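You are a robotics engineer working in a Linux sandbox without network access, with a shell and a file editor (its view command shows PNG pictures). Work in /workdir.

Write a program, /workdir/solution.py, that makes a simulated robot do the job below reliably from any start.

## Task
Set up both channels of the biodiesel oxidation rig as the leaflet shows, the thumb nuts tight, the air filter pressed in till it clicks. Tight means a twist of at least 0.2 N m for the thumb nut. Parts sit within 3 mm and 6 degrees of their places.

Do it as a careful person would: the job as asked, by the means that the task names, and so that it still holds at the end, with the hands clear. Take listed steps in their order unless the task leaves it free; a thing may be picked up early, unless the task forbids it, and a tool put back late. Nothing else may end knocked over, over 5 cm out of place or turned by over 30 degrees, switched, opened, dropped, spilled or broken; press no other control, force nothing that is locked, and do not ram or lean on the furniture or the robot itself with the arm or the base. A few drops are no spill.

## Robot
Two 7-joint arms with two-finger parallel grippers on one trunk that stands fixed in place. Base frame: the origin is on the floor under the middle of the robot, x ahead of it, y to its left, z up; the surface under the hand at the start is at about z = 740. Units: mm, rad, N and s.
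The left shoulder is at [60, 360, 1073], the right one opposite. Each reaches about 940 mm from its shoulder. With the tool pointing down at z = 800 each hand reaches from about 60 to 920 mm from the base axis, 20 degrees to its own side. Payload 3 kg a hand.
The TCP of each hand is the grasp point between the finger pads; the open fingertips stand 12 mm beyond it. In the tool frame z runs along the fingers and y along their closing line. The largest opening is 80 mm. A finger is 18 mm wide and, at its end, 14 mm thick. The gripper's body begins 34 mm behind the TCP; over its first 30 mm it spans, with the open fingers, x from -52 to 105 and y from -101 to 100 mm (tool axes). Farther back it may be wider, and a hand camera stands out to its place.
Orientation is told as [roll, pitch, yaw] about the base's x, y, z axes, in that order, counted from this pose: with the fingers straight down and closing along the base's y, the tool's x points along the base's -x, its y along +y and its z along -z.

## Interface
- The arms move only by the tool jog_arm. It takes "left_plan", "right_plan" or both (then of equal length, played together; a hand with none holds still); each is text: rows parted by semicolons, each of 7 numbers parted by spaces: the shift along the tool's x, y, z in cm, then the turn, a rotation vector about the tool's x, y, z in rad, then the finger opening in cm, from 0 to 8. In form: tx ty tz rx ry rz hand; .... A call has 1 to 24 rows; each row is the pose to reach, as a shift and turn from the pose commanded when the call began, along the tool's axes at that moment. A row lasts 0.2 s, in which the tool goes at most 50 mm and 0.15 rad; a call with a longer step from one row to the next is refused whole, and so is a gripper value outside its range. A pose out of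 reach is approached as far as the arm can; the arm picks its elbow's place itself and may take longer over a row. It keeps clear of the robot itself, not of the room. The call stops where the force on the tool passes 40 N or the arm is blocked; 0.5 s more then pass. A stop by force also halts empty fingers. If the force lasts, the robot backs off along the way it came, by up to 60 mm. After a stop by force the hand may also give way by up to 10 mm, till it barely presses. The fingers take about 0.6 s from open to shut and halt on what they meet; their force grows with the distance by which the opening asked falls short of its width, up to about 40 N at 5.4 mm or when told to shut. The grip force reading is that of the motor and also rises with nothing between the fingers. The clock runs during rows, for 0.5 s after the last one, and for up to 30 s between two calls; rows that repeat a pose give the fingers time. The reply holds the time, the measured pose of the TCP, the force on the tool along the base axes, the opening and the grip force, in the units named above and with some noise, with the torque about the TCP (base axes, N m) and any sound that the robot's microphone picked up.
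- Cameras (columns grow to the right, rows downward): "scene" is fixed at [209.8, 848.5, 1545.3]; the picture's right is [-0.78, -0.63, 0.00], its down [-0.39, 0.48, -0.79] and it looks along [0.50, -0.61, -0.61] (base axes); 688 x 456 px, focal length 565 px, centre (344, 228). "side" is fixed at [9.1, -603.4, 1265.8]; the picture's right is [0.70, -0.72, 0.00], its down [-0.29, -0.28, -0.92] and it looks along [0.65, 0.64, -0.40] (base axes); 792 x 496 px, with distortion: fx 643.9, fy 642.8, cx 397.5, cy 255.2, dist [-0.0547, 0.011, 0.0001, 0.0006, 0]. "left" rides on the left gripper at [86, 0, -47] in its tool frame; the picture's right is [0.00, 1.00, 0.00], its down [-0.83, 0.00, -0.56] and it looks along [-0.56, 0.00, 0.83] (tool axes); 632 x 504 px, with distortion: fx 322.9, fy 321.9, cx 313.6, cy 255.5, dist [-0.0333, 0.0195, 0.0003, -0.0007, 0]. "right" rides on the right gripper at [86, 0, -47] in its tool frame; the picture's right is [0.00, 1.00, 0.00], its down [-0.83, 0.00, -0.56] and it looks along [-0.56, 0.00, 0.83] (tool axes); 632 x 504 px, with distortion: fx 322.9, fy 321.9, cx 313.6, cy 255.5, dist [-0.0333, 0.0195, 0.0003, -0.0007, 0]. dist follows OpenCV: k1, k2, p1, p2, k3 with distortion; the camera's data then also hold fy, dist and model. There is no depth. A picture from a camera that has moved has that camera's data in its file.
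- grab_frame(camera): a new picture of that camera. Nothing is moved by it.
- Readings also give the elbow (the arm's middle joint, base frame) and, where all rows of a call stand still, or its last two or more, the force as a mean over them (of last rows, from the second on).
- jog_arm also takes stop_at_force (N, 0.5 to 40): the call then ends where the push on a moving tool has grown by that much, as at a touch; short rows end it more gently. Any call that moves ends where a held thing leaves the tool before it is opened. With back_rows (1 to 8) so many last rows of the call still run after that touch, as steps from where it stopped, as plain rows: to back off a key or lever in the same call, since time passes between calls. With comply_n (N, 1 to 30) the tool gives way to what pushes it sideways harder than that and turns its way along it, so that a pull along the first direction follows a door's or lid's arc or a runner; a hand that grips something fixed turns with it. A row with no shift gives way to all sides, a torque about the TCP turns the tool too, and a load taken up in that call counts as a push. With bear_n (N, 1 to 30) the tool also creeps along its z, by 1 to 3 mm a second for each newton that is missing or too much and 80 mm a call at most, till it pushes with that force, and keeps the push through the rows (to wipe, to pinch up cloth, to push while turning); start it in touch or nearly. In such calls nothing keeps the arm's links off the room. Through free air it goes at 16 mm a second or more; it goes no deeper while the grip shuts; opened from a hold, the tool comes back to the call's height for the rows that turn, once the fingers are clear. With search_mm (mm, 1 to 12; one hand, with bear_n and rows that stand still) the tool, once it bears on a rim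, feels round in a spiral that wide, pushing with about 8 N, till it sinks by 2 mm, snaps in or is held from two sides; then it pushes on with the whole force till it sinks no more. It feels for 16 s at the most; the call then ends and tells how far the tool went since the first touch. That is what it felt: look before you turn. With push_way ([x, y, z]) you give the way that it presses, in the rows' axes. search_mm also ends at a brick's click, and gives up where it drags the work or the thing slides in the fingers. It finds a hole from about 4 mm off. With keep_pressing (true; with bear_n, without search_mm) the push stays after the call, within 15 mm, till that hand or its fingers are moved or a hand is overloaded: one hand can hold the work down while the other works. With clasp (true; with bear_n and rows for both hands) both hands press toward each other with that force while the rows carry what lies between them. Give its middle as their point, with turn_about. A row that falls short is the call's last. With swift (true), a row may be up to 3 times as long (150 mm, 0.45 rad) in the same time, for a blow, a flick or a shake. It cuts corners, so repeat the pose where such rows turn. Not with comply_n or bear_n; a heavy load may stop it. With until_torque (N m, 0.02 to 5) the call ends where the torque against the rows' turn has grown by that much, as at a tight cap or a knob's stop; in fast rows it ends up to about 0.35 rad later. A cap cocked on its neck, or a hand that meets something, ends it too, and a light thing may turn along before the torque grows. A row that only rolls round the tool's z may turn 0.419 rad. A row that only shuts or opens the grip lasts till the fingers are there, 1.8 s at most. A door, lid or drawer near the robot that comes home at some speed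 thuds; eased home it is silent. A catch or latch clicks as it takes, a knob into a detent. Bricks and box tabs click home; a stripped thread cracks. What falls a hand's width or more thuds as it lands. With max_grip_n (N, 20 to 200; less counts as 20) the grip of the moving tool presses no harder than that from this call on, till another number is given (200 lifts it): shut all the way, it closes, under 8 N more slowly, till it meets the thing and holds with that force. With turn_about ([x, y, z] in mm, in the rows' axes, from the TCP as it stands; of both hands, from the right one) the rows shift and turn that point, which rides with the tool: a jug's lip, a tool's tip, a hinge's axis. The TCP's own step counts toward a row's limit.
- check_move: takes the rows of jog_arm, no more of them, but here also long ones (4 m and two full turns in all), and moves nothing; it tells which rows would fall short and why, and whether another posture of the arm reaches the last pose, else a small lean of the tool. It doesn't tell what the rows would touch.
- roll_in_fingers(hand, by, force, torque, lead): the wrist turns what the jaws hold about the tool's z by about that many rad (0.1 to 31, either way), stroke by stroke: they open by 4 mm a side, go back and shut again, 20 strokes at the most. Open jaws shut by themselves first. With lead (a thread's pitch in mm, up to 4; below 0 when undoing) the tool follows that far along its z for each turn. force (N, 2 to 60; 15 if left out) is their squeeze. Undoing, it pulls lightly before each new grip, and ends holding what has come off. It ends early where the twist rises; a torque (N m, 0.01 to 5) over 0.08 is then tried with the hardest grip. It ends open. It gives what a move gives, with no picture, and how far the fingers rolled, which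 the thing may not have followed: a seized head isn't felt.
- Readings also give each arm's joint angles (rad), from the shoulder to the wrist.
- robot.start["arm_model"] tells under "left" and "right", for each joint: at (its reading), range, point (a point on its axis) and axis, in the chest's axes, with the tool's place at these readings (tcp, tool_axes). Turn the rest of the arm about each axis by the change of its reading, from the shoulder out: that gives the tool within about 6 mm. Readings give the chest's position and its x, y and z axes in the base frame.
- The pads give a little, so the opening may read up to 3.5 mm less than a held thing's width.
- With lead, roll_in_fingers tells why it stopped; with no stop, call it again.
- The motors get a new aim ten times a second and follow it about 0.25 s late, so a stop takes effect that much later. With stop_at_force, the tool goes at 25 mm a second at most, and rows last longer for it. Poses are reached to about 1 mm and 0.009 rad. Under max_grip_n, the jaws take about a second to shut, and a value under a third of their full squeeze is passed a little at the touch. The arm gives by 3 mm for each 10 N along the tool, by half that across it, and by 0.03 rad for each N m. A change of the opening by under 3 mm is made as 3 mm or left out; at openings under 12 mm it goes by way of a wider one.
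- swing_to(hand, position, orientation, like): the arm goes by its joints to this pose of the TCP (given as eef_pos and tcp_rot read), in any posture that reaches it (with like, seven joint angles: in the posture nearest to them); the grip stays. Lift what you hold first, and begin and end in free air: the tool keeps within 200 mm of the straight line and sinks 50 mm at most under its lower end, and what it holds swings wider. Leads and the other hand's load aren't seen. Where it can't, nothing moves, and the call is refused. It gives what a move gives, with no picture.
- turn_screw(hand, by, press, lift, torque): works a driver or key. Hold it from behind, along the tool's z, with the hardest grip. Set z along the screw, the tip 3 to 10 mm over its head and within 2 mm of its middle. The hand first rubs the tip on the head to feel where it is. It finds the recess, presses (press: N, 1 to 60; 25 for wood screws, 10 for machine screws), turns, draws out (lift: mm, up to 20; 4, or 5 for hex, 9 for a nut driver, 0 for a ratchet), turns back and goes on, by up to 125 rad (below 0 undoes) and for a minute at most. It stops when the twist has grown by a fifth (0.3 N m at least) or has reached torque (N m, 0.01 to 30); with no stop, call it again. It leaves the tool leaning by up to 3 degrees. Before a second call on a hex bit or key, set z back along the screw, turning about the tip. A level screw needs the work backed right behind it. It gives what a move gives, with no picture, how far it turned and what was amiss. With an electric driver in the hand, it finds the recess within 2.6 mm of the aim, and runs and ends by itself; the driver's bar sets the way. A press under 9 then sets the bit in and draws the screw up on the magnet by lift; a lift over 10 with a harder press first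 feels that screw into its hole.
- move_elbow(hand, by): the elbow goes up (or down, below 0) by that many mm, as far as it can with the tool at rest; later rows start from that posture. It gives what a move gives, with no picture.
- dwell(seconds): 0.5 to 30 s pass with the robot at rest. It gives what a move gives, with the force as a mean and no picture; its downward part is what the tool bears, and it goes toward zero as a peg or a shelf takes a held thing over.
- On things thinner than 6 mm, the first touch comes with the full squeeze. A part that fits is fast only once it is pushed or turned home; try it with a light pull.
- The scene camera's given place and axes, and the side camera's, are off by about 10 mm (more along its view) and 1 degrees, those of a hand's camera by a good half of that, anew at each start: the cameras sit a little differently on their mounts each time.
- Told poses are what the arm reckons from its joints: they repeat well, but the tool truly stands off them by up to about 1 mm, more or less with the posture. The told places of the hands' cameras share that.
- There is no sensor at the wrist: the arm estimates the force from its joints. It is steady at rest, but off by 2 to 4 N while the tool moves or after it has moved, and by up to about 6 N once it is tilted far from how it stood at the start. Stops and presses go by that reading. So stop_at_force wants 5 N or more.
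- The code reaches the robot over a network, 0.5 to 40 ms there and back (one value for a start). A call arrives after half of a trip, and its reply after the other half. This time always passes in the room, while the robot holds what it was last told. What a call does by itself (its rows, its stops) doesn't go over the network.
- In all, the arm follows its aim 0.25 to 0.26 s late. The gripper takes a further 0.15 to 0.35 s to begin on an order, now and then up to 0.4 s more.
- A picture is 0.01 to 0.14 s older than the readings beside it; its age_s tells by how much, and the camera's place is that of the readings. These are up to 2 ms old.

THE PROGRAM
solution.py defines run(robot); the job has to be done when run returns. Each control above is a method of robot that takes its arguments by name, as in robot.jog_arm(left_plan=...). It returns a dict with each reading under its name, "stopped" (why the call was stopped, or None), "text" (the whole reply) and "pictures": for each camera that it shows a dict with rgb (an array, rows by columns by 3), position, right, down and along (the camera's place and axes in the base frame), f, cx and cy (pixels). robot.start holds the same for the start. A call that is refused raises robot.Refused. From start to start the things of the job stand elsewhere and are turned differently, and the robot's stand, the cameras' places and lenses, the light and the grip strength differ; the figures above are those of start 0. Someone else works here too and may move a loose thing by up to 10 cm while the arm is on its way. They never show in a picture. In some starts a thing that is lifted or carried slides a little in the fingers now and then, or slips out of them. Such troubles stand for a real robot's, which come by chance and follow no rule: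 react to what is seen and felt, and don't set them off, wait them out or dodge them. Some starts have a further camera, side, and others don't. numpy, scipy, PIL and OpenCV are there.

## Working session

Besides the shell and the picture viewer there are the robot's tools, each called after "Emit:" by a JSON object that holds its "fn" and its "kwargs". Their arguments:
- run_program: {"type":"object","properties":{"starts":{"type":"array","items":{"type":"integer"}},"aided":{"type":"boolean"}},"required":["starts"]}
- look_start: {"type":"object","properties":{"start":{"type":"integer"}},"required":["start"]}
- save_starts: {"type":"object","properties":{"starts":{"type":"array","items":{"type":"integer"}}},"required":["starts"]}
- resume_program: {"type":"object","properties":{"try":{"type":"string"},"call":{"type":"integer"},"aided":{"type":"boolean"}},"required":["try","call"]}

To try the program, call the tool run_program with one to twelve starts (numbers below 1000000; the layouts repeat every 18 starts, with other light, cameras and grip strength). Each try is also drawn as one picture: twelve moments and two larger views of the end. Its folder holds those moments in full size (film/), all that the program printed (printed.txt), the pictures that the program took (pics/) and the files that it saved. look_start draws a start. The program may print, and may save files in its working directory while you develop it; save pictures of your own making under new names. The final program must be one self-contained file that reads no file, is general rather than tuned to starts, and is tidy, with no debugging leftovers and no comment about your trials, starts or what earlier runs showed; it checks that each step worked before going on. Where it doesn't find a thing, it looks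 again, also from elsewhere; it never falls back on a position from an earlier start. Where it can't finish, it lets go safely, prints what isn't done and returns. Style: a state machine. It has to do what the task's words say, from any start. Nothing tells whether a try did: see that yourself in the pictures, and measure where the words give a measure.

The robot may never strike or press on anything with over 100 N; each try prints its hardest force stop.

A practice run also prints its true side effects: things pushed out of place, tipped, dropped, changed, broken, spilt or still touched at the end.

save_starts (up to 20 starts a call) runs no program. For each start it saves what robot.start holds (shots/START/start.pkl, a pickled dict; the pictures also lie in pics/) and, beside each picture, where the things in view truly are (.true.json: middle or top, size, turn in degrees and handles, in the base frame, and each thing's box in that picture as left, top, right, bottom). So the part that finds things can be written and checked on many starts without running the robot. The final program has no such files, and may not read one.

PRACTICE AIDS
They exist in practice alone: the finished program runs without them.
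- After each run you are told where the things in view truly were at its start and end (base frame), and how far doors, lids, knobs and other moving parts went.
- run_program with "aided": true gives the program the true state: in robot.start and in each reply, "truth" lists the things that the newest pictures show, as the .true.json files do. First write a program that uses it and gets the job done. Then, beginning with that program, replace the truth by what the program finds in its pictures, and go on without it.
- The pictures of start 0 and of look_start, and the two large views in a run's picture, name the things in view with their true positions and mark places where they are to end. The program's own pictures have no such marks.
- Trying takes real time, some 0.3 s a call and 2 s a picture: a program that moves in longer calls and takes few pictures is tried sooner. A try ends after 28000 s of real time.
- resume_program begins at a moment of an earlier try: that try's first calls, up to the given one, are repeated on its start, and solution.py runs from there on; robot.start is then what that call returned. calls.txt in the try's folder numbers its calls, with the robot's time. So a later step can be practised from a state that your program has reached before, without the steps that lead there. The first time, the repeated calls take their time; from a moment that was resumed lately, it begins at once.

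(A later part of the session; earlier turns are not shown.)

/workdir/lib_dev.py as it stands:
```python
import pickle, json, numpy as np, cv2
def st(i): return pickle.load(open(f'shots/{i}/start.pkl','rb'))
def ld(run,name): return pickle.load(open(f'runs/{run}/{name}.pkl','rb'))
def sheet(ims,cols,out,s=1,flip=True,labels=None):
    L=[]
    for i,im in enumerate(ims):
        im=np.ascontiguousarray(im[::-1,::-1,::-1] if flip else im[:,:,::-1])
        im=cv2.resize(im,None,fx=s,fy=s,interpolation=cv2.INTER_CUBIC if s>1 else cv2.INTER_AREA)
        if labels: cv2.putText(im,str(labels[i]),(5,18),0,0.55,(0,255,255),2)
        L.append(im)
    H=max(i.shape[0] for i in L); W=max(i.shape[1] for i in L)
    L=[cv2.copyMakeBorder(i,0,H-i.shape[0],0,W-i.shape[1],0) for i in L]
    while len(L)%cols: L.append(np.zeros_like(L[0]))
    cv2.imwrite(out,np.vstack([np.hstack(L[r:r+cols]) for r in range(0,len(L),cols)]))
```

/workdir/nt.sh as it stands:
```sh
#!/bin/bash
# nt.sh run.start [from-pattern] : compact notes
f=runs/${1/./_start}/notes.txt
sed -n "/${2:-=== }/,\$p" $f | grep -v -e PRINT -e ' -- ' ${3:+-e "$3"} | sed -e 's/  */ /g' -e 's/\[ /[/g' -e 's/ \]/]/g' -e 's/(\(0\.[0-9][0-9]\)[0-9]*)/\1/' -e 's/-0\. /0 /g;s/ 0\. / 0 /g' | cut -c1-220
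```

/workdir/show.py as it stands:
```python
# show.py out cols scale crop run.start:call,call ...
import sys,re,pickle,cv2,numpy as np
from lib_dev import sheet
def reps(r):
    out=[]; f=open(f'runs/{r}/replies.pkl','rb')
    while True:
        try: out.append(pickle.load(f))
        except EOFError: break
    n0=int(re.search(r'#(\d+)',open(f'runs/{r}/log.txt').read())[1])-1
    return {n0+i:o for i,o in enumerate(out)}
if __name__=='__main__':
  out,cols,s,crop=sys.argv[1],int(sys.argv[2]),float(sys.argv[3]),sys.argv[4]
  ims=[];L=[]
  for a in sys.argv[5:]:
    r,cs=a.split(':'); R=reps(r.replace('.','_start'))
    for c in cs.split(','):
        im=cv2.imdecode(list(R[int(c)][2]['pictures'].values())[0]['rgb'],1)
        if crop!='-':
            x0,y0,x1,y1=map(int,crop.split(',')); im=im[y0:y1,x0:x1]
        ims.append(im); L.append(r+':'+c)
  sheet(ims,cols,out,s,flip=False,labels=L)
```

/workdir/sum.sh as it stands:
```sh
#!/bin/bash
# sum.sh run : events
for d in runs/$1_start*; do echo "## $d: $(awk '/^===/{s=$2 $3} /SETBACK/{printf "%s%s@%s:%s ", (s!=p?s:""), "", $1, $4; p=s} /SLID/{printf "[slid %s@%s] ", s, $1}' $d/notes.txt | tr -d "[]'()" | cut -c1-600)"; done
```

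Emit:
{"fn": "run_program", "kwargs": {"starts": [100,101,102,103,104,105,106,107]}}

```text
start 100: the program ran to its end; ended at 1032 s after 397 calls; force stops 0; side effects: none; picture: runs/026_start100/film.png
truly, at the start (base frame, mm): heat sleeve middle [685.0, 245.0, 769.0], turned -84.0 degrees; reaction tube middle [775.0, 407.0, 806.0], turned -90.0 degrees; measuring cup middle [610.0, 408.0, 775.0], turned -110.0 degrees; cup cover middle [565.0, 309.0, 752.0], turned -102.0 degrees; tube head middle [576.0, 203.0, 747.0], turned 80.0 degrees; air lance middle [780.0, 300.0, 817.0], turned 0.0 degrees; electrode middle [757.0, -160.0, 788.0], turned -90.0 degrees; vapour bridge middle [807.0, -190.0, 796.0], turned -90.0 degrees; heat sleeve middle [698.0, -160.0, 769.0], turned -107.0 degrees; reaction tube middle [775.0, 347.0, 806.0], turned -90.0 degrees; measuring cup middle [675.0, -308.0, 775.0], turned -116.0 degrees; cup cover middle [588.0, -196.0, 752.0], turned 89.0 degrees; tube head middle [593.0, -63.0, 747.0], turned -92.0 degrees; air lance middle [780.0, 258.0, 817.0], turned 0.0 degrees; electrode middle [757.0, -210.0, 788.0], turned -90.0 degrees; vapour bridge middle [807.0, -290.0, 796.0], turned -90.0 degrees
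truly, at the end (base frame, mm): heat sleeve middle [725.0, 92.0, 779.0], turned 157.0 degrees; reaction tube middle [726.0, 92.0, 813.0], turned -157.0 degrees; measuring cup middle [726.0, 167.0, 830.0], turned -167.0 degrees; cup cover middle [726.0, 155.0, 870.0], turned -91.0 degrees; tube head middle [725.0, 104.0, 874.0], turned 89.0 degrees; air lance middle [750.0, 85.0, 850.0], turned 0.0 degrees; electrode middle [726.0, 176.0, 857.0], turned -125.0 degrees; vapour bridge middle [725.0, 127.0, 895.0], turned -91.0 degrees; heat sleeve middle [725.0, 7.0, 779.0], turned -61.0 degrees; reaction tube middle [725.0, 8.0, 813.0], turned -74.0 degrees; measuring cup middle [724.0, -67.0, 830.0], turned -72.0 degrees; cup cover middle [724.0, -56.0, 870.0], turned 90.0 degrees; tube head middle [725.0, -5.0, 874.0], turned -91.0 degrees; air lance middle [751.0, 15.0, 850.0], turned 0.0 degrees; electrode middle [724.0, -76.0, 857.0], turned -23.0 degrees; vapour bridge middle [725.0, -27.0, 895.0], turned 89.0 degrees

start 101: the program ran to its end; ended at 974 s after 364 calls; force stops 0; side effects: none; picture: runs/026_start101/film.png
truly, at the start (base frame, mm): heat sleeve middle [674.0, 296.0, 769.0], turned -72.0 degrees; reaction tube middle [775.0, 407.0, 806.0], turned -90.0 degrees; measuring cup middle [591.0, 402.0, 775.0], turned -66.0 degrees; cup cover middle [587.0, 307.0, 752.0], turned -101.0 degrees; tube head middle [556.0, 149.0, 747.0], turned 91.0 degrees; air lance middle [780.0, 300.0, 817.0], turned 0.0 degrees; electrode middle [757.0, -160.0, 788.0], turned -90.0 degrees; vapour bridge middle [807.0, -190.0, 796.0], turned -90.0 degrees; heat sleeve middle [678.0, -156.0, 769.0], turned -106.0 degrees; reaction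 tube middle [775.0, 347.0, 806.0], turned -90.0 degrees; measuring cup middle [607.0, -321.0, 775.0], turned -74.0 degrees; cup cover middle [601.0, -186.0, 752.0], turned 81.0 degrees; tube head middle [562.0, -84.0, 747.0], turned -67.0 degrees; air lance middle [780.0, 258.0, 817.0], turned 0.0 degrees; electrode middle [757.0, -210.0, 788.0], turned -90.0 degrees; vapour bridge middle [807.0, -290.0, 796.0], turned -90.0 degrees
truly, at the end (base frame, mm): heat sleeve middle [725.0, 92.0, 779.0], turned -129.0 degrees; reaction tube middle [726.0, 92.0, 813.0], turned -158.0 degrees; measuring cup middle [725.0, 167.0, 830.0], turned -126.0 degrees; cup cover middle [725.0, 155.0, 870.0], turned -89.0 degrees; tube head middle [725.0, 104.0, 874.0], turned 90.0 degrees; air lance middle [751.0, 85.0, 850.0], turned 0.0 degrees; electrode middle [725.0, 175.0, 857.0], turned -137.0 degrees; vapour bridge middle [725.0, 127.0, 895.0], turned -89.0 degrees; heat sleeve middle [725.0, 8.0, 779.0], turned -61.0 degrees; reaction tube middle [725.0, 8.0, 813.0], turned -75.0 degrees; measuring cup middle [725.0, -67.0, 830.0], turned -29.0 degrees; cup cover middle [726.0, -56.0, 870.0], turned 90.0 degrees; tube head middle [725.0, -4.0, 874.0], turned -90.0 degrees; air lance middle [750.0, 16.0, 850.0], turned 0.0 degrees; electrode middle [726.0, -76.0, 857.0], turned -22.0 degrees; vapour bridge middle [725.0, -27.0, 895.0], turned 90.0 degrees

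start 102: the program ran to its end; ended at 1020 s after 373 calls; force stops 0; side effects: none; picture: runs/026_start102/film.png
truly, at the start (base frame, mm): heat sleeve middle [673.0, 236.0, 769.0], turned -55.0 degrees; reaction tube middle [775.0, 407.0, 806.0], turned -90.0 degrees; measuring cup middle [694.0, 429.0, 775.0], turned -86.0 degrees; cup cover middle [647.0, 340.0, 752.0], turned -94.0 degrees; tube head middle [569.0, 184.0, 747.0], turned 83.0 degrees; air lance middle [780.0, 300.0, 817.0], turned 0.0 degrees; electrode middle [757.0, -160.0, 788.0], turned -90.0 degrees; vapour bridge middle [807.0, -190.0, 796.0], turned -90.0 degrees; heat sleeve middle [664.0, -209.0, 769.0], turned -100.0 degrees; reaction tube middle [775.0, 347.0, 806.0], turned -90.0 degrees; measuring cup middle [652.0, -292.0, 775.0], turned -91.0 degrees; cup cover middle [574.0, -178.0, 752.0], turned 101.0 degrees; tube head middle [562.0, -84.0, 747.0], turned -99.0 degrees; air lance middle [780.0, 258.0, 817.0], turned 0.0 degrees; electrode middle [757.0, -210.0, 788.0], turned -90.0 degrees; vapour bridge middle [807.0, -290.0, 796.0], turned -90.0 degrees
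truly, at the end (base frame, mm): heat sleeve middle [725.0, 92.0, 779.0], turned 176.0 degrees; reaction tube middle [725.0, 92.0, 813.0], turned -164.0 degrees; measuring cup middle [726.0, 167.0, 830.0], turned -144.0 degrees; cup cover middle [726.0, 156.0, 870.0], turned -90.0 degrees; tube head middle [725.0, 104.0, 874.0], turned 90.0 degrees; air lance middle [750.0, 85.0, 850.0], turned 1.0 degrees; electrode middle [726.0, 176.0, 857.0], turned -72.0 degrees; vapour bridge middle [725.0, 127.0, 895.0], turned -91.0 degrees; heat sleeve middle [725.0, 8.0, 779.0], turned -52.0 degrees; reaction tube middle [725.0, 8.0, 813.0], turned -74.0 degrees; measuring cup middle [726.0, -67.0, 830.0], turned -49.0 degrees; cup cover middle [725.0, -56.0, 870.0], turned 90.0 degrees; tube head middle [725.0, -4.0, 874.0], turned -91.0 degrees; air lance middle [750.0, 15.0, 850.0], turned 0.0 degrees; electrode middle [726.0, -75.0, 857.0], turned -21.0 degrees; vapour bridge middle [725.0, -26.0, 895.0], turned 90.0 degrees

start 103: the program ran to its end; ended at 361 s after 242 calls; force stops 1, the hardest at 40 N; side effects: none; picture: runs/026_start103/film.png
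truly, at the start (base frame, mm): heat sleeve middle [665.0, 243.0, 769.0], turned -82.0 degrees; reaction tube middle [775.0, 407.0, 806.0], turned -90.0 degrees; measuring cup middle [671.0, 421.0, 775.0], turned -60.0 degrees; cup cover middle [581.0, 280.0, 752.0], turned -102.0 degrees; tube head middle [587.0, 181.0, 747.0], turned 119.0 degrees; air lance middle [780.0, 300.0, 817.0], turned 0.0 degrees; electrode middle [757.0, -160.0, 788.0], turned -90.0 degrees; vapour bridge middle [807.0, -190.0, 796.0], turned -90.0 degrees; heat sleeve middle [685.0, -133.0, 769.0], turned -97.0 degrees; reaction tube middle [775.0, 347.0, 806.0], turned -90.0 degrees; measuring cup middle [603.0, -292.0, 775.0], turned -99.0 degrees; cup cover middle [599.0, -190.0, 752.0], turned 113.0 degrees; tube head middle [557.0, -94.0, 747.0], turned -74.0 degrees; air lance middle [780.0, 258.0, 817.0], turned 0.0 degrees; electrode middle [757.0, -210.0, 788.0], turned -90.0 degrees; vapour bridge middle [807.0, -290.0, 796.0], turned -90.0 degrees
truly, at the end (base frame, mm): heat sleeve middle [725.0, 92.0, 779.0], turned -119.0 degrees; reaction tube middle [725.0, 93.0, 813.0], turned -158.0 degrees; measuring cup middle [725.0, 167.0, 830.0], turned -118.0 degrees; cup cover middle [581.0, 280.0, 752.0], turned -102.0 degrees; tube head middle [587.0, 181.0, 747.0], turned 119.0 degrees; air lance middle [780.0, 300.0, 817.0], turned 0.0 degrees; electrode middle [757.0, -160.0, 788.0], turned -90.0 degrees; vapour bridge middle [807.0, -190.0, 796.0], turned -90.0 degrees; heat sleeve middle [725.0, 8.0, 779.0], turned -129.0 degrees; reaction tube middle [725.0, 8.0, 813.0], turned -75.0 degrees; measuring cup middle [725.0, -68.0, 830.0], turned -57.0 degrees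; cup cover middle [608.0, -190.0, 752.0], turned 110.0 degrees; tube head middle [516.0, -82.0, 747.0], turned -85.0 degrees; air lance middle [780.0, 258.0, 817.0], turned 0.0 degrees; electrode middle [757.0, -210.0, 788.0], turned -90.0 degrees; vapour bridge middle [807.0, -290.0, 796.0], turned -90.0 degrees
Not done: the cup cover of channel B
Not done: the cup cover of channel A

start 104: the program ran to its end; ended at 973 s after 362 calls; force stops 0; side effects: none; picture: runs/026_start104/film.png
truly, at the start (base frame, mm): heat sleeve middle [665.0, 304.0, 769.0], turned -104.0 degrees; reaction tube middle [775.0, 407.0, 806.0], turned -90.0 degrees; measuring cup middle [608.0, 404.0, 775.0], turned -111.0 degrees; cup cover middle [575.0, 276.0, 752.0], turned -96.0 degrees; tube head middle [560.0, 152.0, 747.0], turned 100.0 degrees; air lance middle [780.0, 300.0, 817.0], turned 0.0 degrees; electrode middle [757.0, -160.0, 788.0], turned -90.0 degrees; vapour bridge middle [807.0, -190.0, 796.0], turned -90.0 degrees; heat sleeve middle [697.0, -168.0, 769.0], turned -64.0 degrees; reaction tube middle [775.0, 347.0, 806.0], turned -90.0 degrees; measuring cup middle [685.0, -303.0, 775.0], turned -88.0 degrees; cup cover middle [591.0, -212.0, 752.0], turned 105.0 degrees; tube head middle [639.0, -56.0, 747.0], turned -61.0 degrees; air lance middle [780.0, 258.0, 817.0], turned 0.0 degrees; electrode middle [757.0, -210.0, 788.0], turned -90.0 degrees; vapour bridge middle [807.0, -290.0, 796.0], turned -90.0 degrees
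truly, at the end (base frame, mm): heat sleeve middle [725.0, 92.0, 779.0], turned -163.0 degrees; reaction tube middle [725.0, 92.0, 813.0], turned -157.0 degrees; measuring cup middle [726.0, 167.0, 830.0], turned -168.0 degrees; cup cover middle [726.0, 156.0, 870.0], turned -91.0 degrees; tube head middle [725.0, 105.0, 874.0], turned 89.0 degrees; air lance middle [750.0, 85.0, 850.0], turned 0.0 degrees; electrode middle [727.0, 176.0, 857.0], turned -72.0 degrees; vapour bridge middle [726.0, 127.0, 895.0], turned -91.0 degrees; heat sleeve middle [725.0, 7.0, 779.0], turned -18.0 degrees; reaction tube middle [725.0, 7.0, 813.0], turned -75.0 degrees; measuring cup middle [726.0, -67.0, 830.0], turned -44.0 degrees; cup cover middle [726.0, -56.0, 870.0], turned 90.0 degrees; tube head middle [726.0, -5.0, 874.0], turned -91.0 degrees; air lance middle [751.0, 15.0, 850.0], turned 1.0 degrees; electrode middle [726.0, -76.0, 857.0], turned -21.0 degrees; vapour bridge middle [726.0, -27.0, 895.0], turned 90.0 degrees

start 105: the program ran to its end; ended at 1021 s after 371 calls; force stops 0; side effects: none; picture: runs/026_start105/film.png
truly, at the start (base frame, mm): heat sleeve middle [677.0, 260.0, 769.0], turned -103.0 degrees; reaction tube middle [775.0, 407.0, 806.0], turned -90.0 degrees; measuring cup middle [690.0, 440.0, 775.0], turned -94.0 degrees; cup cover middle [595.0, 362.0, 752.0], turned -122.0 degrees; tube head middle [605.0, 249.0, 747.0], turned 86.0 degrees; air lance middle [780.0, 300.0, 817.0], turned 0.0 degrees; electrode middle [757.0, -160.0, 788.0], turned -90.0 degrees; vapour bridge middle [807.0, -190.0, 796.0], turned -90.0 degrees; heat sleeve middle [680.0, -176.0, 769.0], turned -99.0 degrees; reaction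 tube middle [775.0, 347.0, 806.0], turned -90.0 degrees; measuring cup middle [563.0, -294.0, 775.0], turned -115.0 degrees; cup cover middle [574.0, -181.0, 752.0], turned 95.0 degrees; tube head middle [577.0, -83.0, 747.0], turned -85.0 degrees; air lance middle [780.0, 258.0, 817.0], turned 0.0 degrees; electrode middle [757.0, -210.0, 788.0], turned -90.0 degrees; vapour bridge middle [807.0, -290.0, 796.0], turned -90.0 degrees
truly, at the end (base frame, mm): heat sleeve middle [725.0, 92.0, 779.0], turned -156.0 degrees; reaction tube middle [725.0, 92.0, 813.0], turned -155.0 degrees; measuring cup middle [725.0, 167.0, 830.0], turned -155.0 degrees; cup cover middle [726.0, 157.0, 870.0], turned -91.0 degrees; tube head middle [725.0, 104.0, 874.0], turned 88.0 degrees; air lance middle [750.0, 85.0, 850.0], turned 0.0 degrees; electrode middle [726.0, 177.0, 857.0], turned -126.0 degrees; vapour bridge middle [725.0, 127.0, 895.0], turned -91.0 degrees; heat sleeve middle [725.0, 8.0, 779.0], turned -54.0 degrees; reaction tube middle [725.0, 7.0, 813.0], turned -76.0 degrees; measuring cup middle [726.0, -67.0, 830.0], turned -72.0 degrees; cup cover middle [726.0, -56.0, 870.0], turned 90.0 degrees; tube head middle [725.0, -5.0, 874.0], turned -91.0 degrees; air lance middle [751.0, 15.0, 850.0], turned 0.0 degrees; electrode middle [726.0, -76.0, 857.0], turned -22.0 degrees; vapour bridge middle [725.0, -27.0, 895.0], turned 90.0 degrees

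start 106: the program ran to its end; ended at 903 s after 343 calls; force stops 0; side effects: none; picture: runs/026_start106/film.png
truly, at the start (base frame, mm): heat sleeve middle [704.0, 262.0, 769.0], turned -89.0 degrees; reaction tube middle [775.0, 407.0, 806.0], turned -90.0 degrees; measuring cup middle [672.0, 401.0, 775.0], turned -101.0 degrees; cup cover middle [597.0, 308.0, 752.0], turned -114.0 degrees; tube head middle [602.0, 184.0, 747.0], turned 84.0 degrees; air lance middle [780.0, 300.0, 817.0], turned 0.0 degrees; electrode middle [757.0, -160.0, 788.0], turned -90.0 degrees; vapour bridge middle [807.0, -190.0, 796.0], turned -90.0 degrees; heat sleeve middle [706.0, -176.0, 769.0], turned -88.0 degrees; reaction tube middle [775.0, 347.0, 806.0], turned -90.0 degrees; measuring cup middle [664.0, -332.0, 775.0], turned -107.0 degrees; cup cover middle [576.0, -241.0, 752.0], turned 81.0 degrees; tube head middle [611.0, -119.0, 747.0], turned -106.0 degrees; air lance middle [780.0, 258.0, 817.0], turned 0.0 degrees; electrode middle [757.0, -210.0, 788.0], turned -90.0 degrees; vapour bridge middle [807.0, -290.0, 796.0], turned -90.0 degrees
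truly, at the end (base frame, mm): heat sleeve middle [726.0, 92.0, 779.0], turned -179.0 degrees; reaction tube middle [725.0, 92.0, 813.0], turned -156.0 degrees; measuring cup middle [726.0, 167.0, 830.0], turned -158.0 degrees; cup cover middle [726.0, 156.0, 870.0], turned -90.0 degrees; tube head middle [725.0, 104.0, 874.0], turned 89.0 degrees; air lance middle [750.0, 85.0, 850.0], turned -1.0 degrees; electrode middle [726.0, 176.0, 857.0], turned -125.0 degrees; vapour bridge middle [726.0, 127.0, 895.0], turned -91.0 degrees; heat sleeve middle [725.0, 8.0, 779.0], turned -40.0 degrees; reaction tube middle [725.0, 8.0, 813.0], turned -75.0 degrees; measuring cup middle [726.0, -67.0, 830.0], turned -60.0 degrees; cup cover middle [725.0, -56.0, 870.0], turned 90.0 degrees; tube head middle [726.0, -5.0, 874.0], turned -90.0 degrees; air lance middle [750.0, 15.0, 850.0], turned 0.0 degrees; electrode middle [726.0, -76.0, 857.0], turned -22.0 degrees; vapour bridge middle [726.0, -27.0, 895.0], turned 90.0 degrees

start 107: the program ran to its end; ended at 962 s after 367 calls; force stops 0; side effects: none; picture: runs/026_start107/film.png
truly, at the start (base frame, mm): heat sleeve middle [676.0, 285.0, 769.0], turned -77.0 degrees; reaction tube middle [775.0, 407.0, 806.0], turned -90.0 degrees; measuring cup middle [624.0, 429.0, 775.0], turned -104.0 degrees; cup cover middle [575.0, 278.0, 752.0], turned -89.0 degrees; tube head middle [591.0, 190.0, 747.0], turned 80.0 degrees; air lance middle [780.0, 300.0, 817.0], turned 0.0 degrees; electrode middle [757.0, -160.0, 788.0], turned -90.0 degrees; vapour bridge middle [807.0, -190.0, 796.0], turned -90.0 degrees; heat sleeve middle [681.0, -186.0, 769.0], turned -108.0 degrees;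 reaction tube middle [775.0, 347.0, 806.0], turned -90.0 degrees; measuring cup middle [656.0, -305.0, 775.0], turned -89.0 degrees; cup cover middle [566.0, -250.0, 752.0], turned 102.0 degrees; tube head middle [584.0, -63.0, 747.0], turned -58.0 degrees; air lance middle [780.0, 258.0, 817.0], turned 0.0 degrees; electrode middle [757.0, -210.0, 788.0], turned -90.0 degrees; vapour bridge middle [807.0, -290.0, 796.0], turned -90.0 degrees
truly, at the end (base frame, mm): heat sleeve middle [725.0, 92.0, 779.0], turned -132.0 degrees; reaction tube middle [725.0, 93.0, 813.0], turned -158.0 degrees; measuring cup middle [725.0, 167.0, 830.0], turned -164.0 degrees; cup cover middle [725.0, 155.0, 870.0], turned -90.0 degrees; tube head middle [725.0, 105.0, 874.0], turned 90.0 degrees; air lance middle [750.0, 85.0, 850.0], turned -1.0 degrees; electrode middle [725.0, 175.0, 857.0], turned -125.0 degrees; vapour bridge middle [725.0, 127.0, 895.0], turned -90.0 degrees; heat sleeve middle [726.0, 8.0, 779.0], turned -61.0 degrees; reaction tube middle [726.0, 7.0, 813.0], turned -76.0 degrees; measuring cup middle [726.0, -67.0, 830.0], turned -44.0 degrees; cup cover middle [726.0, -56.0, 870.0], turned 90.0 degrees; tube head middle [726.0, -5.0, 874.0], turned -90.0 degrees; air lance middle [751.0, 15.0, 850.0], turned 0.0 degrees; electrode middle [726.0, -76.0, 857.0], turned -21.0 degrees; vapour bridge middle [726.0, -27.0, 895.0], turned 90.0 degrees
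```

```bash
cd /workdir; ./sum.sh 026; ./nt.sh 026.103 "cover', -1" " look " | head -70
```

```text
## runs/026_start100: slid filter,0@35 head,1@185:choose @200:reseat head,-1@222:choose @237:reseat nut,1@279:approach @282:search 
## runs/026_start101: slid sleeve,-1@71 slid cover,-1@157 slid cover,1@174 slid cover,1@176 cover,1@177:back_off slid cover,1@180 slid cover,1@183 electrode,1@298:recover @298:search 
## runs/026_start102: tube,1@111:recover @111:search head,1@196:choose head,-1@223:choose slid head,-1@231 
## runs/026_start103: slid cover,-1@157 slid cover,-1@159 cover,-1@160:carry slid cover,-1@165 slid cover,-1@167 @168:carry @174:back_off @179:back_off @184:back_off @189:back_off @194:back_off @199:back_off @204:back_off @209:back_off @214:back_off @219:back_off @224:back_off @229:back_off @234:back_off @237:back_off 
## runs/026_start104: slid sleeve,1@85 head,-1@206:choose nut,1@244:search slid electrode,-1@324 
## runs/026_start105: head,-1@203:choose slid head,-1@211 @216:search nut,1@254:search slid lance,1@302 slid bridge,1@346 
## runs/026_start106: head,1@184:choose 
## runs/026_start107: cover,-1@163:reseat slid cover,-1@169 head,1@199:choose 
=== [('cover', -1)] call 146 t=253
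 146 plan cover right seat 6.97 [603.59 -198.31 756.43] -1.17 [725.27 -65.38 874.43] -1.57 0.00
 148 refit 0.93 212.00 [-1.5 0 0.]
 148 located 0.93 [0.54 0.65 0 0. 0 0.89]
 150 down True [0.03 0.68 -0.03 0 0. -0.]
 151 gap 52.80 [0.4 -0.1 2.3]
 152 gripped [0.93] [184.] [1.11 1.03 -0.02 0 0. 2.6] [-0.13 -0.05 0.15]
 154 in hand 0.83 0.84 [-0.01 -0.07 0.07 -0.33 -0.5 -0.48] [-0.03 -0.07 0.09 -0.4 -0.79 -0.36] 
 155 hover [0.04 -0.74 31.21]
 156 lowered True [-0.45 1.45 8.51] [-1.1 0.7 3.]
 157 in hand 0.24 0.62 [0.01 0.06 0.05 -0.05 -0.32 2.46] [-1.56 -0.05 0.18 -0.84 349.75 -2.2] SLID
 158 searched [-1.2 5.64 7.94] [-0.1 0 3.6] stopped in row 2 (right hand): it sank and bears again, or is held from two sides; the commanded pose is now the measured one
 159 in hand 0.28 0.74 [-0.07 0.1 0.18 0.5 6.73 2.76] [-0.76 -0.08 0.24 -0.51 33.44 -6.36] SLID
 160 SETBACK 1 carry
 162 in hand 0.87 0.88 [-0.18 -0.05 0.09 -1.35 4.66 -4.26] [-0.12 -0.05 0.08 -1.68 5.95 -3.7] 
 163 hover [0.27 0.35 30.86]
 164 lowered True [-0.63 0.95 9.86] [0.2 -0.7 3.8]
 165 in hand 0.24 0.64 [-0.04 0.02 -0.07 0.28 2.15 1.14] [-1.52 -0.04 -0.07 -0.13 297.11 -0.31] SLID
 166 searched [-0.39 5.2 7.97] [1.6 0.3 1.6] stopped in row 2 (right hand): it sank and bears again, or is held from two sides; the commanded pose is now the measured one
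 167 in hand 0.34 0.57 [-0.04 -0.01 -0.03 0.1 -0.2 -0.98] [-0.03 -0.02 -0.48 -0.55 75.8 -1.5] SLID
 168 SETBACK 2 carry
 172 in hand 0.63 0.64 [0.03 -0.11 -0.09 -1.11 3.38 -2.56] [0.04 -0.11 -0.11 -1.2 3.47 -2.6] 
 173 hover [1.04 -1.54 58.24]
 174 BLOCKED row 1 steps farther than a row can; nothing moved None
 174 SETBACK 3 back_off
 177 in hand 0.66 0.67 [0.02 -0.07 0 -1. 0.02 -1.1] [-0.28 -0.26 0.27 -1.06 1.74 -0.96] 
 178 hover [-2.22 -1.72 76.93]
 179 BLOCKED row 1 steps farther than a row can; nothing moved None
 179 SETBACK 4 back_off
 182 in hand 0.64 0.64 [0.01 -0.08 0 -0.91 -0.09 -0.49] [0. -0.07 0 -0.84 0.12 -0.4] 
 183 hover [-5.79 -3.63 83.59]
 184 BLOCKED row 1 steps farther than a row can; nothing moved None
 184 SETBACK 5 back_off
 187 in hand 0.66 0.66 [-0.03 -0.06 0.03 -0.73 0.3 -0.68] [-0.03 -0.06 0.03 -0.72 0.41 -0.68] 
 188 hover [-7.07 -4.43 88.17]
 189 BLOCKED row 1 steps farther than a row can; nothing moved None
 189 SETBACK 6 back_off
 192 in hand 0.66 0.67 [-0.05 -0.01 0.04 -0.57 0 0.79] [-0.94 -0.23 0.76 -1.16 4.99 -1.07] 
 193 hover [-9.88 -6.56 97.88]
 194 BLOCKED row 1 steps farther than a row can; nothing moved None
 194 SETBACK 7 back_off
 197 in hand 0.66 0.66 [-0.04 -0.04 0.03 -0.63 0.59 -0.5] [-0.92 -0.26 0.74 -1.18 5.56 -2.] 
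 198 hover [-11.18 -8.16 105.55]
 199 BLOCKED row 1 steps farther than a row can; nothing moved None
 199 SETBACK 8 back_off
 202 in hand 0.65 0.65 [-0.04 -0.03 0.04 -0.66 0.08 -0.69] [-0.04 -0.04 0.04 -0.68 0.16 -0.7] 
 203 hover [-11.53 -8.98 106.95]
 204 BLOCKED row 1 steps farther than a row can; nothing moved None
 204 SETBACK 9 back_off
 207 in hand 0.67 0.67 [-0.06 0.01 0.05 -0.36 0.01 0.8] [-0.05 0.01 0.05 -0.35 0.12 0.78] 
 208 hover [-12.17 -9.95 108.92]
 209 BLOCKED row 1 steps farther than a row can; nothing moved None
 209 SETBACK 10 back_off
 212 in hand 0.66 0.66 [-0.04 0 0.03 -0.35 0.47 0.04] [-0.04 0 0.03 -0.33 0.56 0.04] 
 213 hover [-13.49 -11.3 109.13]
 214 BLOCKED row 1 steps farther than a row can; nothing moved None
 214 SETBACK 11 back_off
 217 in hand 0.66 0.66 [-0.04 0 0.03 -0.34 0.14 0.14] [-0.03 0.01 0.03 -0.29 0.25 0.28] 
 218 hover [-14.46 -12.26 110.27]
 219 BLOCKED row 1 steps farther than a row can; nothing moved None
 219 SETBACK 12 back_off
 222 in hand 0.68 0.68 [-0.04 -0.01 0.02 -0.32 0.35 -0.27] [-0.03 -0.01 0.02 -0.3 0.49 -0.34] 
 223 hover [-15.03 -11.75 111.05]
 224 BLOCKED row 1 steps farther than a row can; nothing moved None
 224 SETBACK 13 back_off
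 227 in hand 0.70 0.70 [-0.02 -0.01 0.02 -0.45 0.07 -0.14] [-0.02 -0.01 0.02 -0.43 0.07 -0.08] 
 228 hover [-16.4 -11.97 112.53]
 229 BLOCKED row 1 steps farther than a row can; nothing moved None
 229 SETBACK 14 back_off
 232 in hand 0.68 0.69 [-0.03 0 0.03 -0.37 0.17 -0.3] [-0.03 0 0.03 -0.37 0.23 -0.36] 
```

```bash
cd /workdir && for r in 101 107; do ./nt.sh 026.$r "cover', -1" " look " | sed '/head/,$d' | cut -c1-170; done; python3 show.py v/a.png 3 1 - 026.103:154,157,159,162,165,167
```

```text
=== [('cover', -1)] call 145 t=251
 145 plan cover right seat 6.68 [598.46 -195.72 756.76] -1.62 [724.47 -66.65 874.76] -1.45 0.00
 148 refit 0.89 212.00 [0. 0 0.]
 148 located 0.89 [0.01 -0.11 0 0. 0 -0.74]
 150 down True [0.52 0.06 0.03 0 0 -0.]
 151 gap 53.00 [1.4 -1.1 -0.5]
 152 gripped [0.91] [168.] [0.25 0.19 -0.01 0 0. 4.28] [0.22 0.11 0.13]
 154 in hand 0.88 0.88 [-0.06 0.05 0.11 -0.57 2.21 -0.86] [-0.05 0.05 0.11 -0.58 2.42 -0.77] 
 155 hover [-0.31 0.56 31.51]
 156 lowered True [0.15 -0.15 3.81] [1. 0.1 0.1]
 157 in hand 0.64 0.84 [0.21 -0.03 -0.09 -0.11 -11.01 -3.62] [-0.02 0.02 0.05 -0.23 -42.44 -0.82] SLID
 158 searched [0 -0.52 -0.48] [0.3 -0.3 0.] stopped in row 2 (right hand): it sank and bears again, or is held from two sides; the commanded pose is now the measured one
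 159 lowered True [0.7 0.02 -0.59] [-1.1 -0.3 -0.8]
 162 check 0.92 206.00 [-0.08 -0.55 0.17 -3.38 -2.41 0.53]
=== [('cover', 1)] call 162 t=283
 162 plan cover left seat 6.79 [589.97 318.95 756.76] 1.37 [725.15 167.35 874.76] 1.57 0.00
 165 refit 0.82 214.00 [0. 0 0.]
 165 located 0.82 [0.49 -0.57 0 0. 0 0.28]
 167 down True [-0.63 -0.01 -0.13 0 0 -0.]
 168 gap 53.00 [0.5 0.7 2.1]
 169 gripped [0.92] [181.] [0.01 -0.77 -0.02 0 0. 0.89] [0.92 0.41 -0.04]
 171 in hand 0.65 0.72 [0.1 -0.23 0 0.19 -9.18 -10.91] [-0.08 -0.22 0.3 -0.06 -24.9 -11.3] 
 172 hover [-0.8 -0.01 31.33]
 173 lowered True [-0.69 -1.39 10.83] [-2.8 1.1 3.1]
 174 in hand 0.22 0.49 [0.1 -0.1 0.13 0.04 -3.46 -3.06] [-0.8 -0.07 0.55 -0.57 386.46 -0.84] SLID
 175 searched [-0.82 -8.11 8.92] [-1.3 0.9 1.5] stopped in row 2 (left hand): it sank and bears again, or is held from two sides; the commanded pose is now the measured o
 176 in hand 0.38 0.57 [0.01 0.06 -0.05 0.18 5.31 0.54] [-0.02 -0.03 -0.17 -0.09 13.53 -1.09] SLID
 177 BLOCKED row 1 steps farther than a row can; nothing moved stopped in row 2 (left hand): it sank and bears again, or is held from two sides; the commanded pose is now
 177 SETBACK 1 back_off
 180 in hand 0.63 0.81 [-0.06 -0.04 -0.01 -0.69 -1.13 -0.1] [-1.29 0.08 0.57 -0.33 -3.25 0.06] SLID
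 181 hover [0.25 0.79 30.58]
 182 lowered True [-0.4 -0.75 5.17] [0.5 0.1 0.5]
 183 in hand 0.19 0.92 [0.06 -0.01 0.08 -0.01 -1.3 -0.13] [-1.7 0 1. -0.36 115.43 0.29] SLID
 184 searched [-0.4 -0.75 0.04] [-0.2 0.2 0.5] stopped in row 2 (left hand): it sank and bears again, or is held from two sides; the commanded pose is now the measured on
 185 lowered True [-0.57 0.13 0.07] [-0.7 3. -0.4]
 188 check 0.90 179.00 [0.19 -0.51 -0.22 -1.95 -1.06 20.75]
=== [('cover', -1)] call 148 t=255
 148 plan cover right seat 6.83 [566.62 -261.24 756.48] -1.37 [723.62 -67.65 874.48] -1.57 0.00
 150 refit 0.83 214.00 [-1.5 1.5 0.]
 150 located 0.83 [0.96 1.21 0 0. 0 0.98]
 152 down True [-0.08 -0.3 -0.98 0 0 0.]
 153 gap 52.90 [-0.5 1.1 -0.7]
 154 gripped [0.92] [183.] [-0.83 0.13 -0.02 0 0. -0.94] [0.15 -0.48 0.45]
 156 in hand 0.91 0.91 [-0.08 0 0.1 -0.25 1.67 0.31] [-0.07 0 0.1 -0.27 2.07 0.26] 
 157 hover [-0.7 0.09 31.56]
 158 lowered True [0.16 -0.3 4.26] [-1.3 1.5 -0.4]
 159 in hand 0.86 0.86 [0. -0.01 -0.02 -0.11 -4.36 0.15] [0 -0.01 0 -0.19 -5.98 0.15] 
 160 searched [-0.88 0.04 3.11] [-1.3 -0.4 0.] stopped in row 2 (right hand): it sank and bears again, or is held from two sides; the commanded pose is now the measured o
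 163 check 0.63 209.00 [0.41 0.53 3.81 -3.88 13.18 -3.57]
 163 SETBACK 1 reseat
 165 down True [-0.29 -0.02 -0.15 0 0 0.]
 166 gap 52.90 [-1.1 -0.4 -0.6]
 167 gripped [0.84] [173.] [0.17 0.33 -0.21 -27.66 -8.75 4.81] [0.43 -0.55 0.52]
 168 lowered True [0.52 0.27 3.23] [-1. 0.2 -1.8]
 169 in hand 0.69 0.86 [0.16 0.01 -0.03 0.03 -7.27 -0.56] [-0.07 0.01 0.26 -0.66 -37.94 -1.65] SLID
 170 searched [0.53 -0.46 0.61] [-0.9 -0.7 -0.3] stopped in row 2 (right hand): it sank and bears again, or is held from two sides; the commanded pose is now the measured
 171 lowered True [0.63 0.58 0.52] [-0.5 -1.2 -0.6]
 174 check 0.80 209.00 [0.18 -0.49 -0.08 -1.79 0.12 2.14]
=== [('cover', 1)] call 174 t=302
 174 plan cover left seat 7.05 [573.56 288.75 756.48] 1.59 [723.7 166.35 874.48] 1.57 0.00
 177 refit 0.90 213.00 [0. 0 0.]
 177 located 0.90 [0.1 -0.14 0 0. 0 0.78]
 179 down True [-0.12 0.33 -0.1 0 0 0.]
 180 gap 52.90 [1.7 -0.4 0.]
 181 gripped [0.81] [181.] [-0.63 -0.19 0.03 0 0. -1.63] [-0.22 0.26 0.14]
 183 in hand 0.79 0.81 [0.07 0.09 -0.2 0.07 0.93 -0.55] [0.08 0.09 -0.22 0.13 1.42 -0.52] 
 184 hover [-0.2 -0.54 31.49]
 185 lowered True [0.01 -0.04 0.39] [1.8 0.6 1.5]
 188 check 0.88 208.00 [0.57 0.3 0.12 -0.57 -1.62 0.97]
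```

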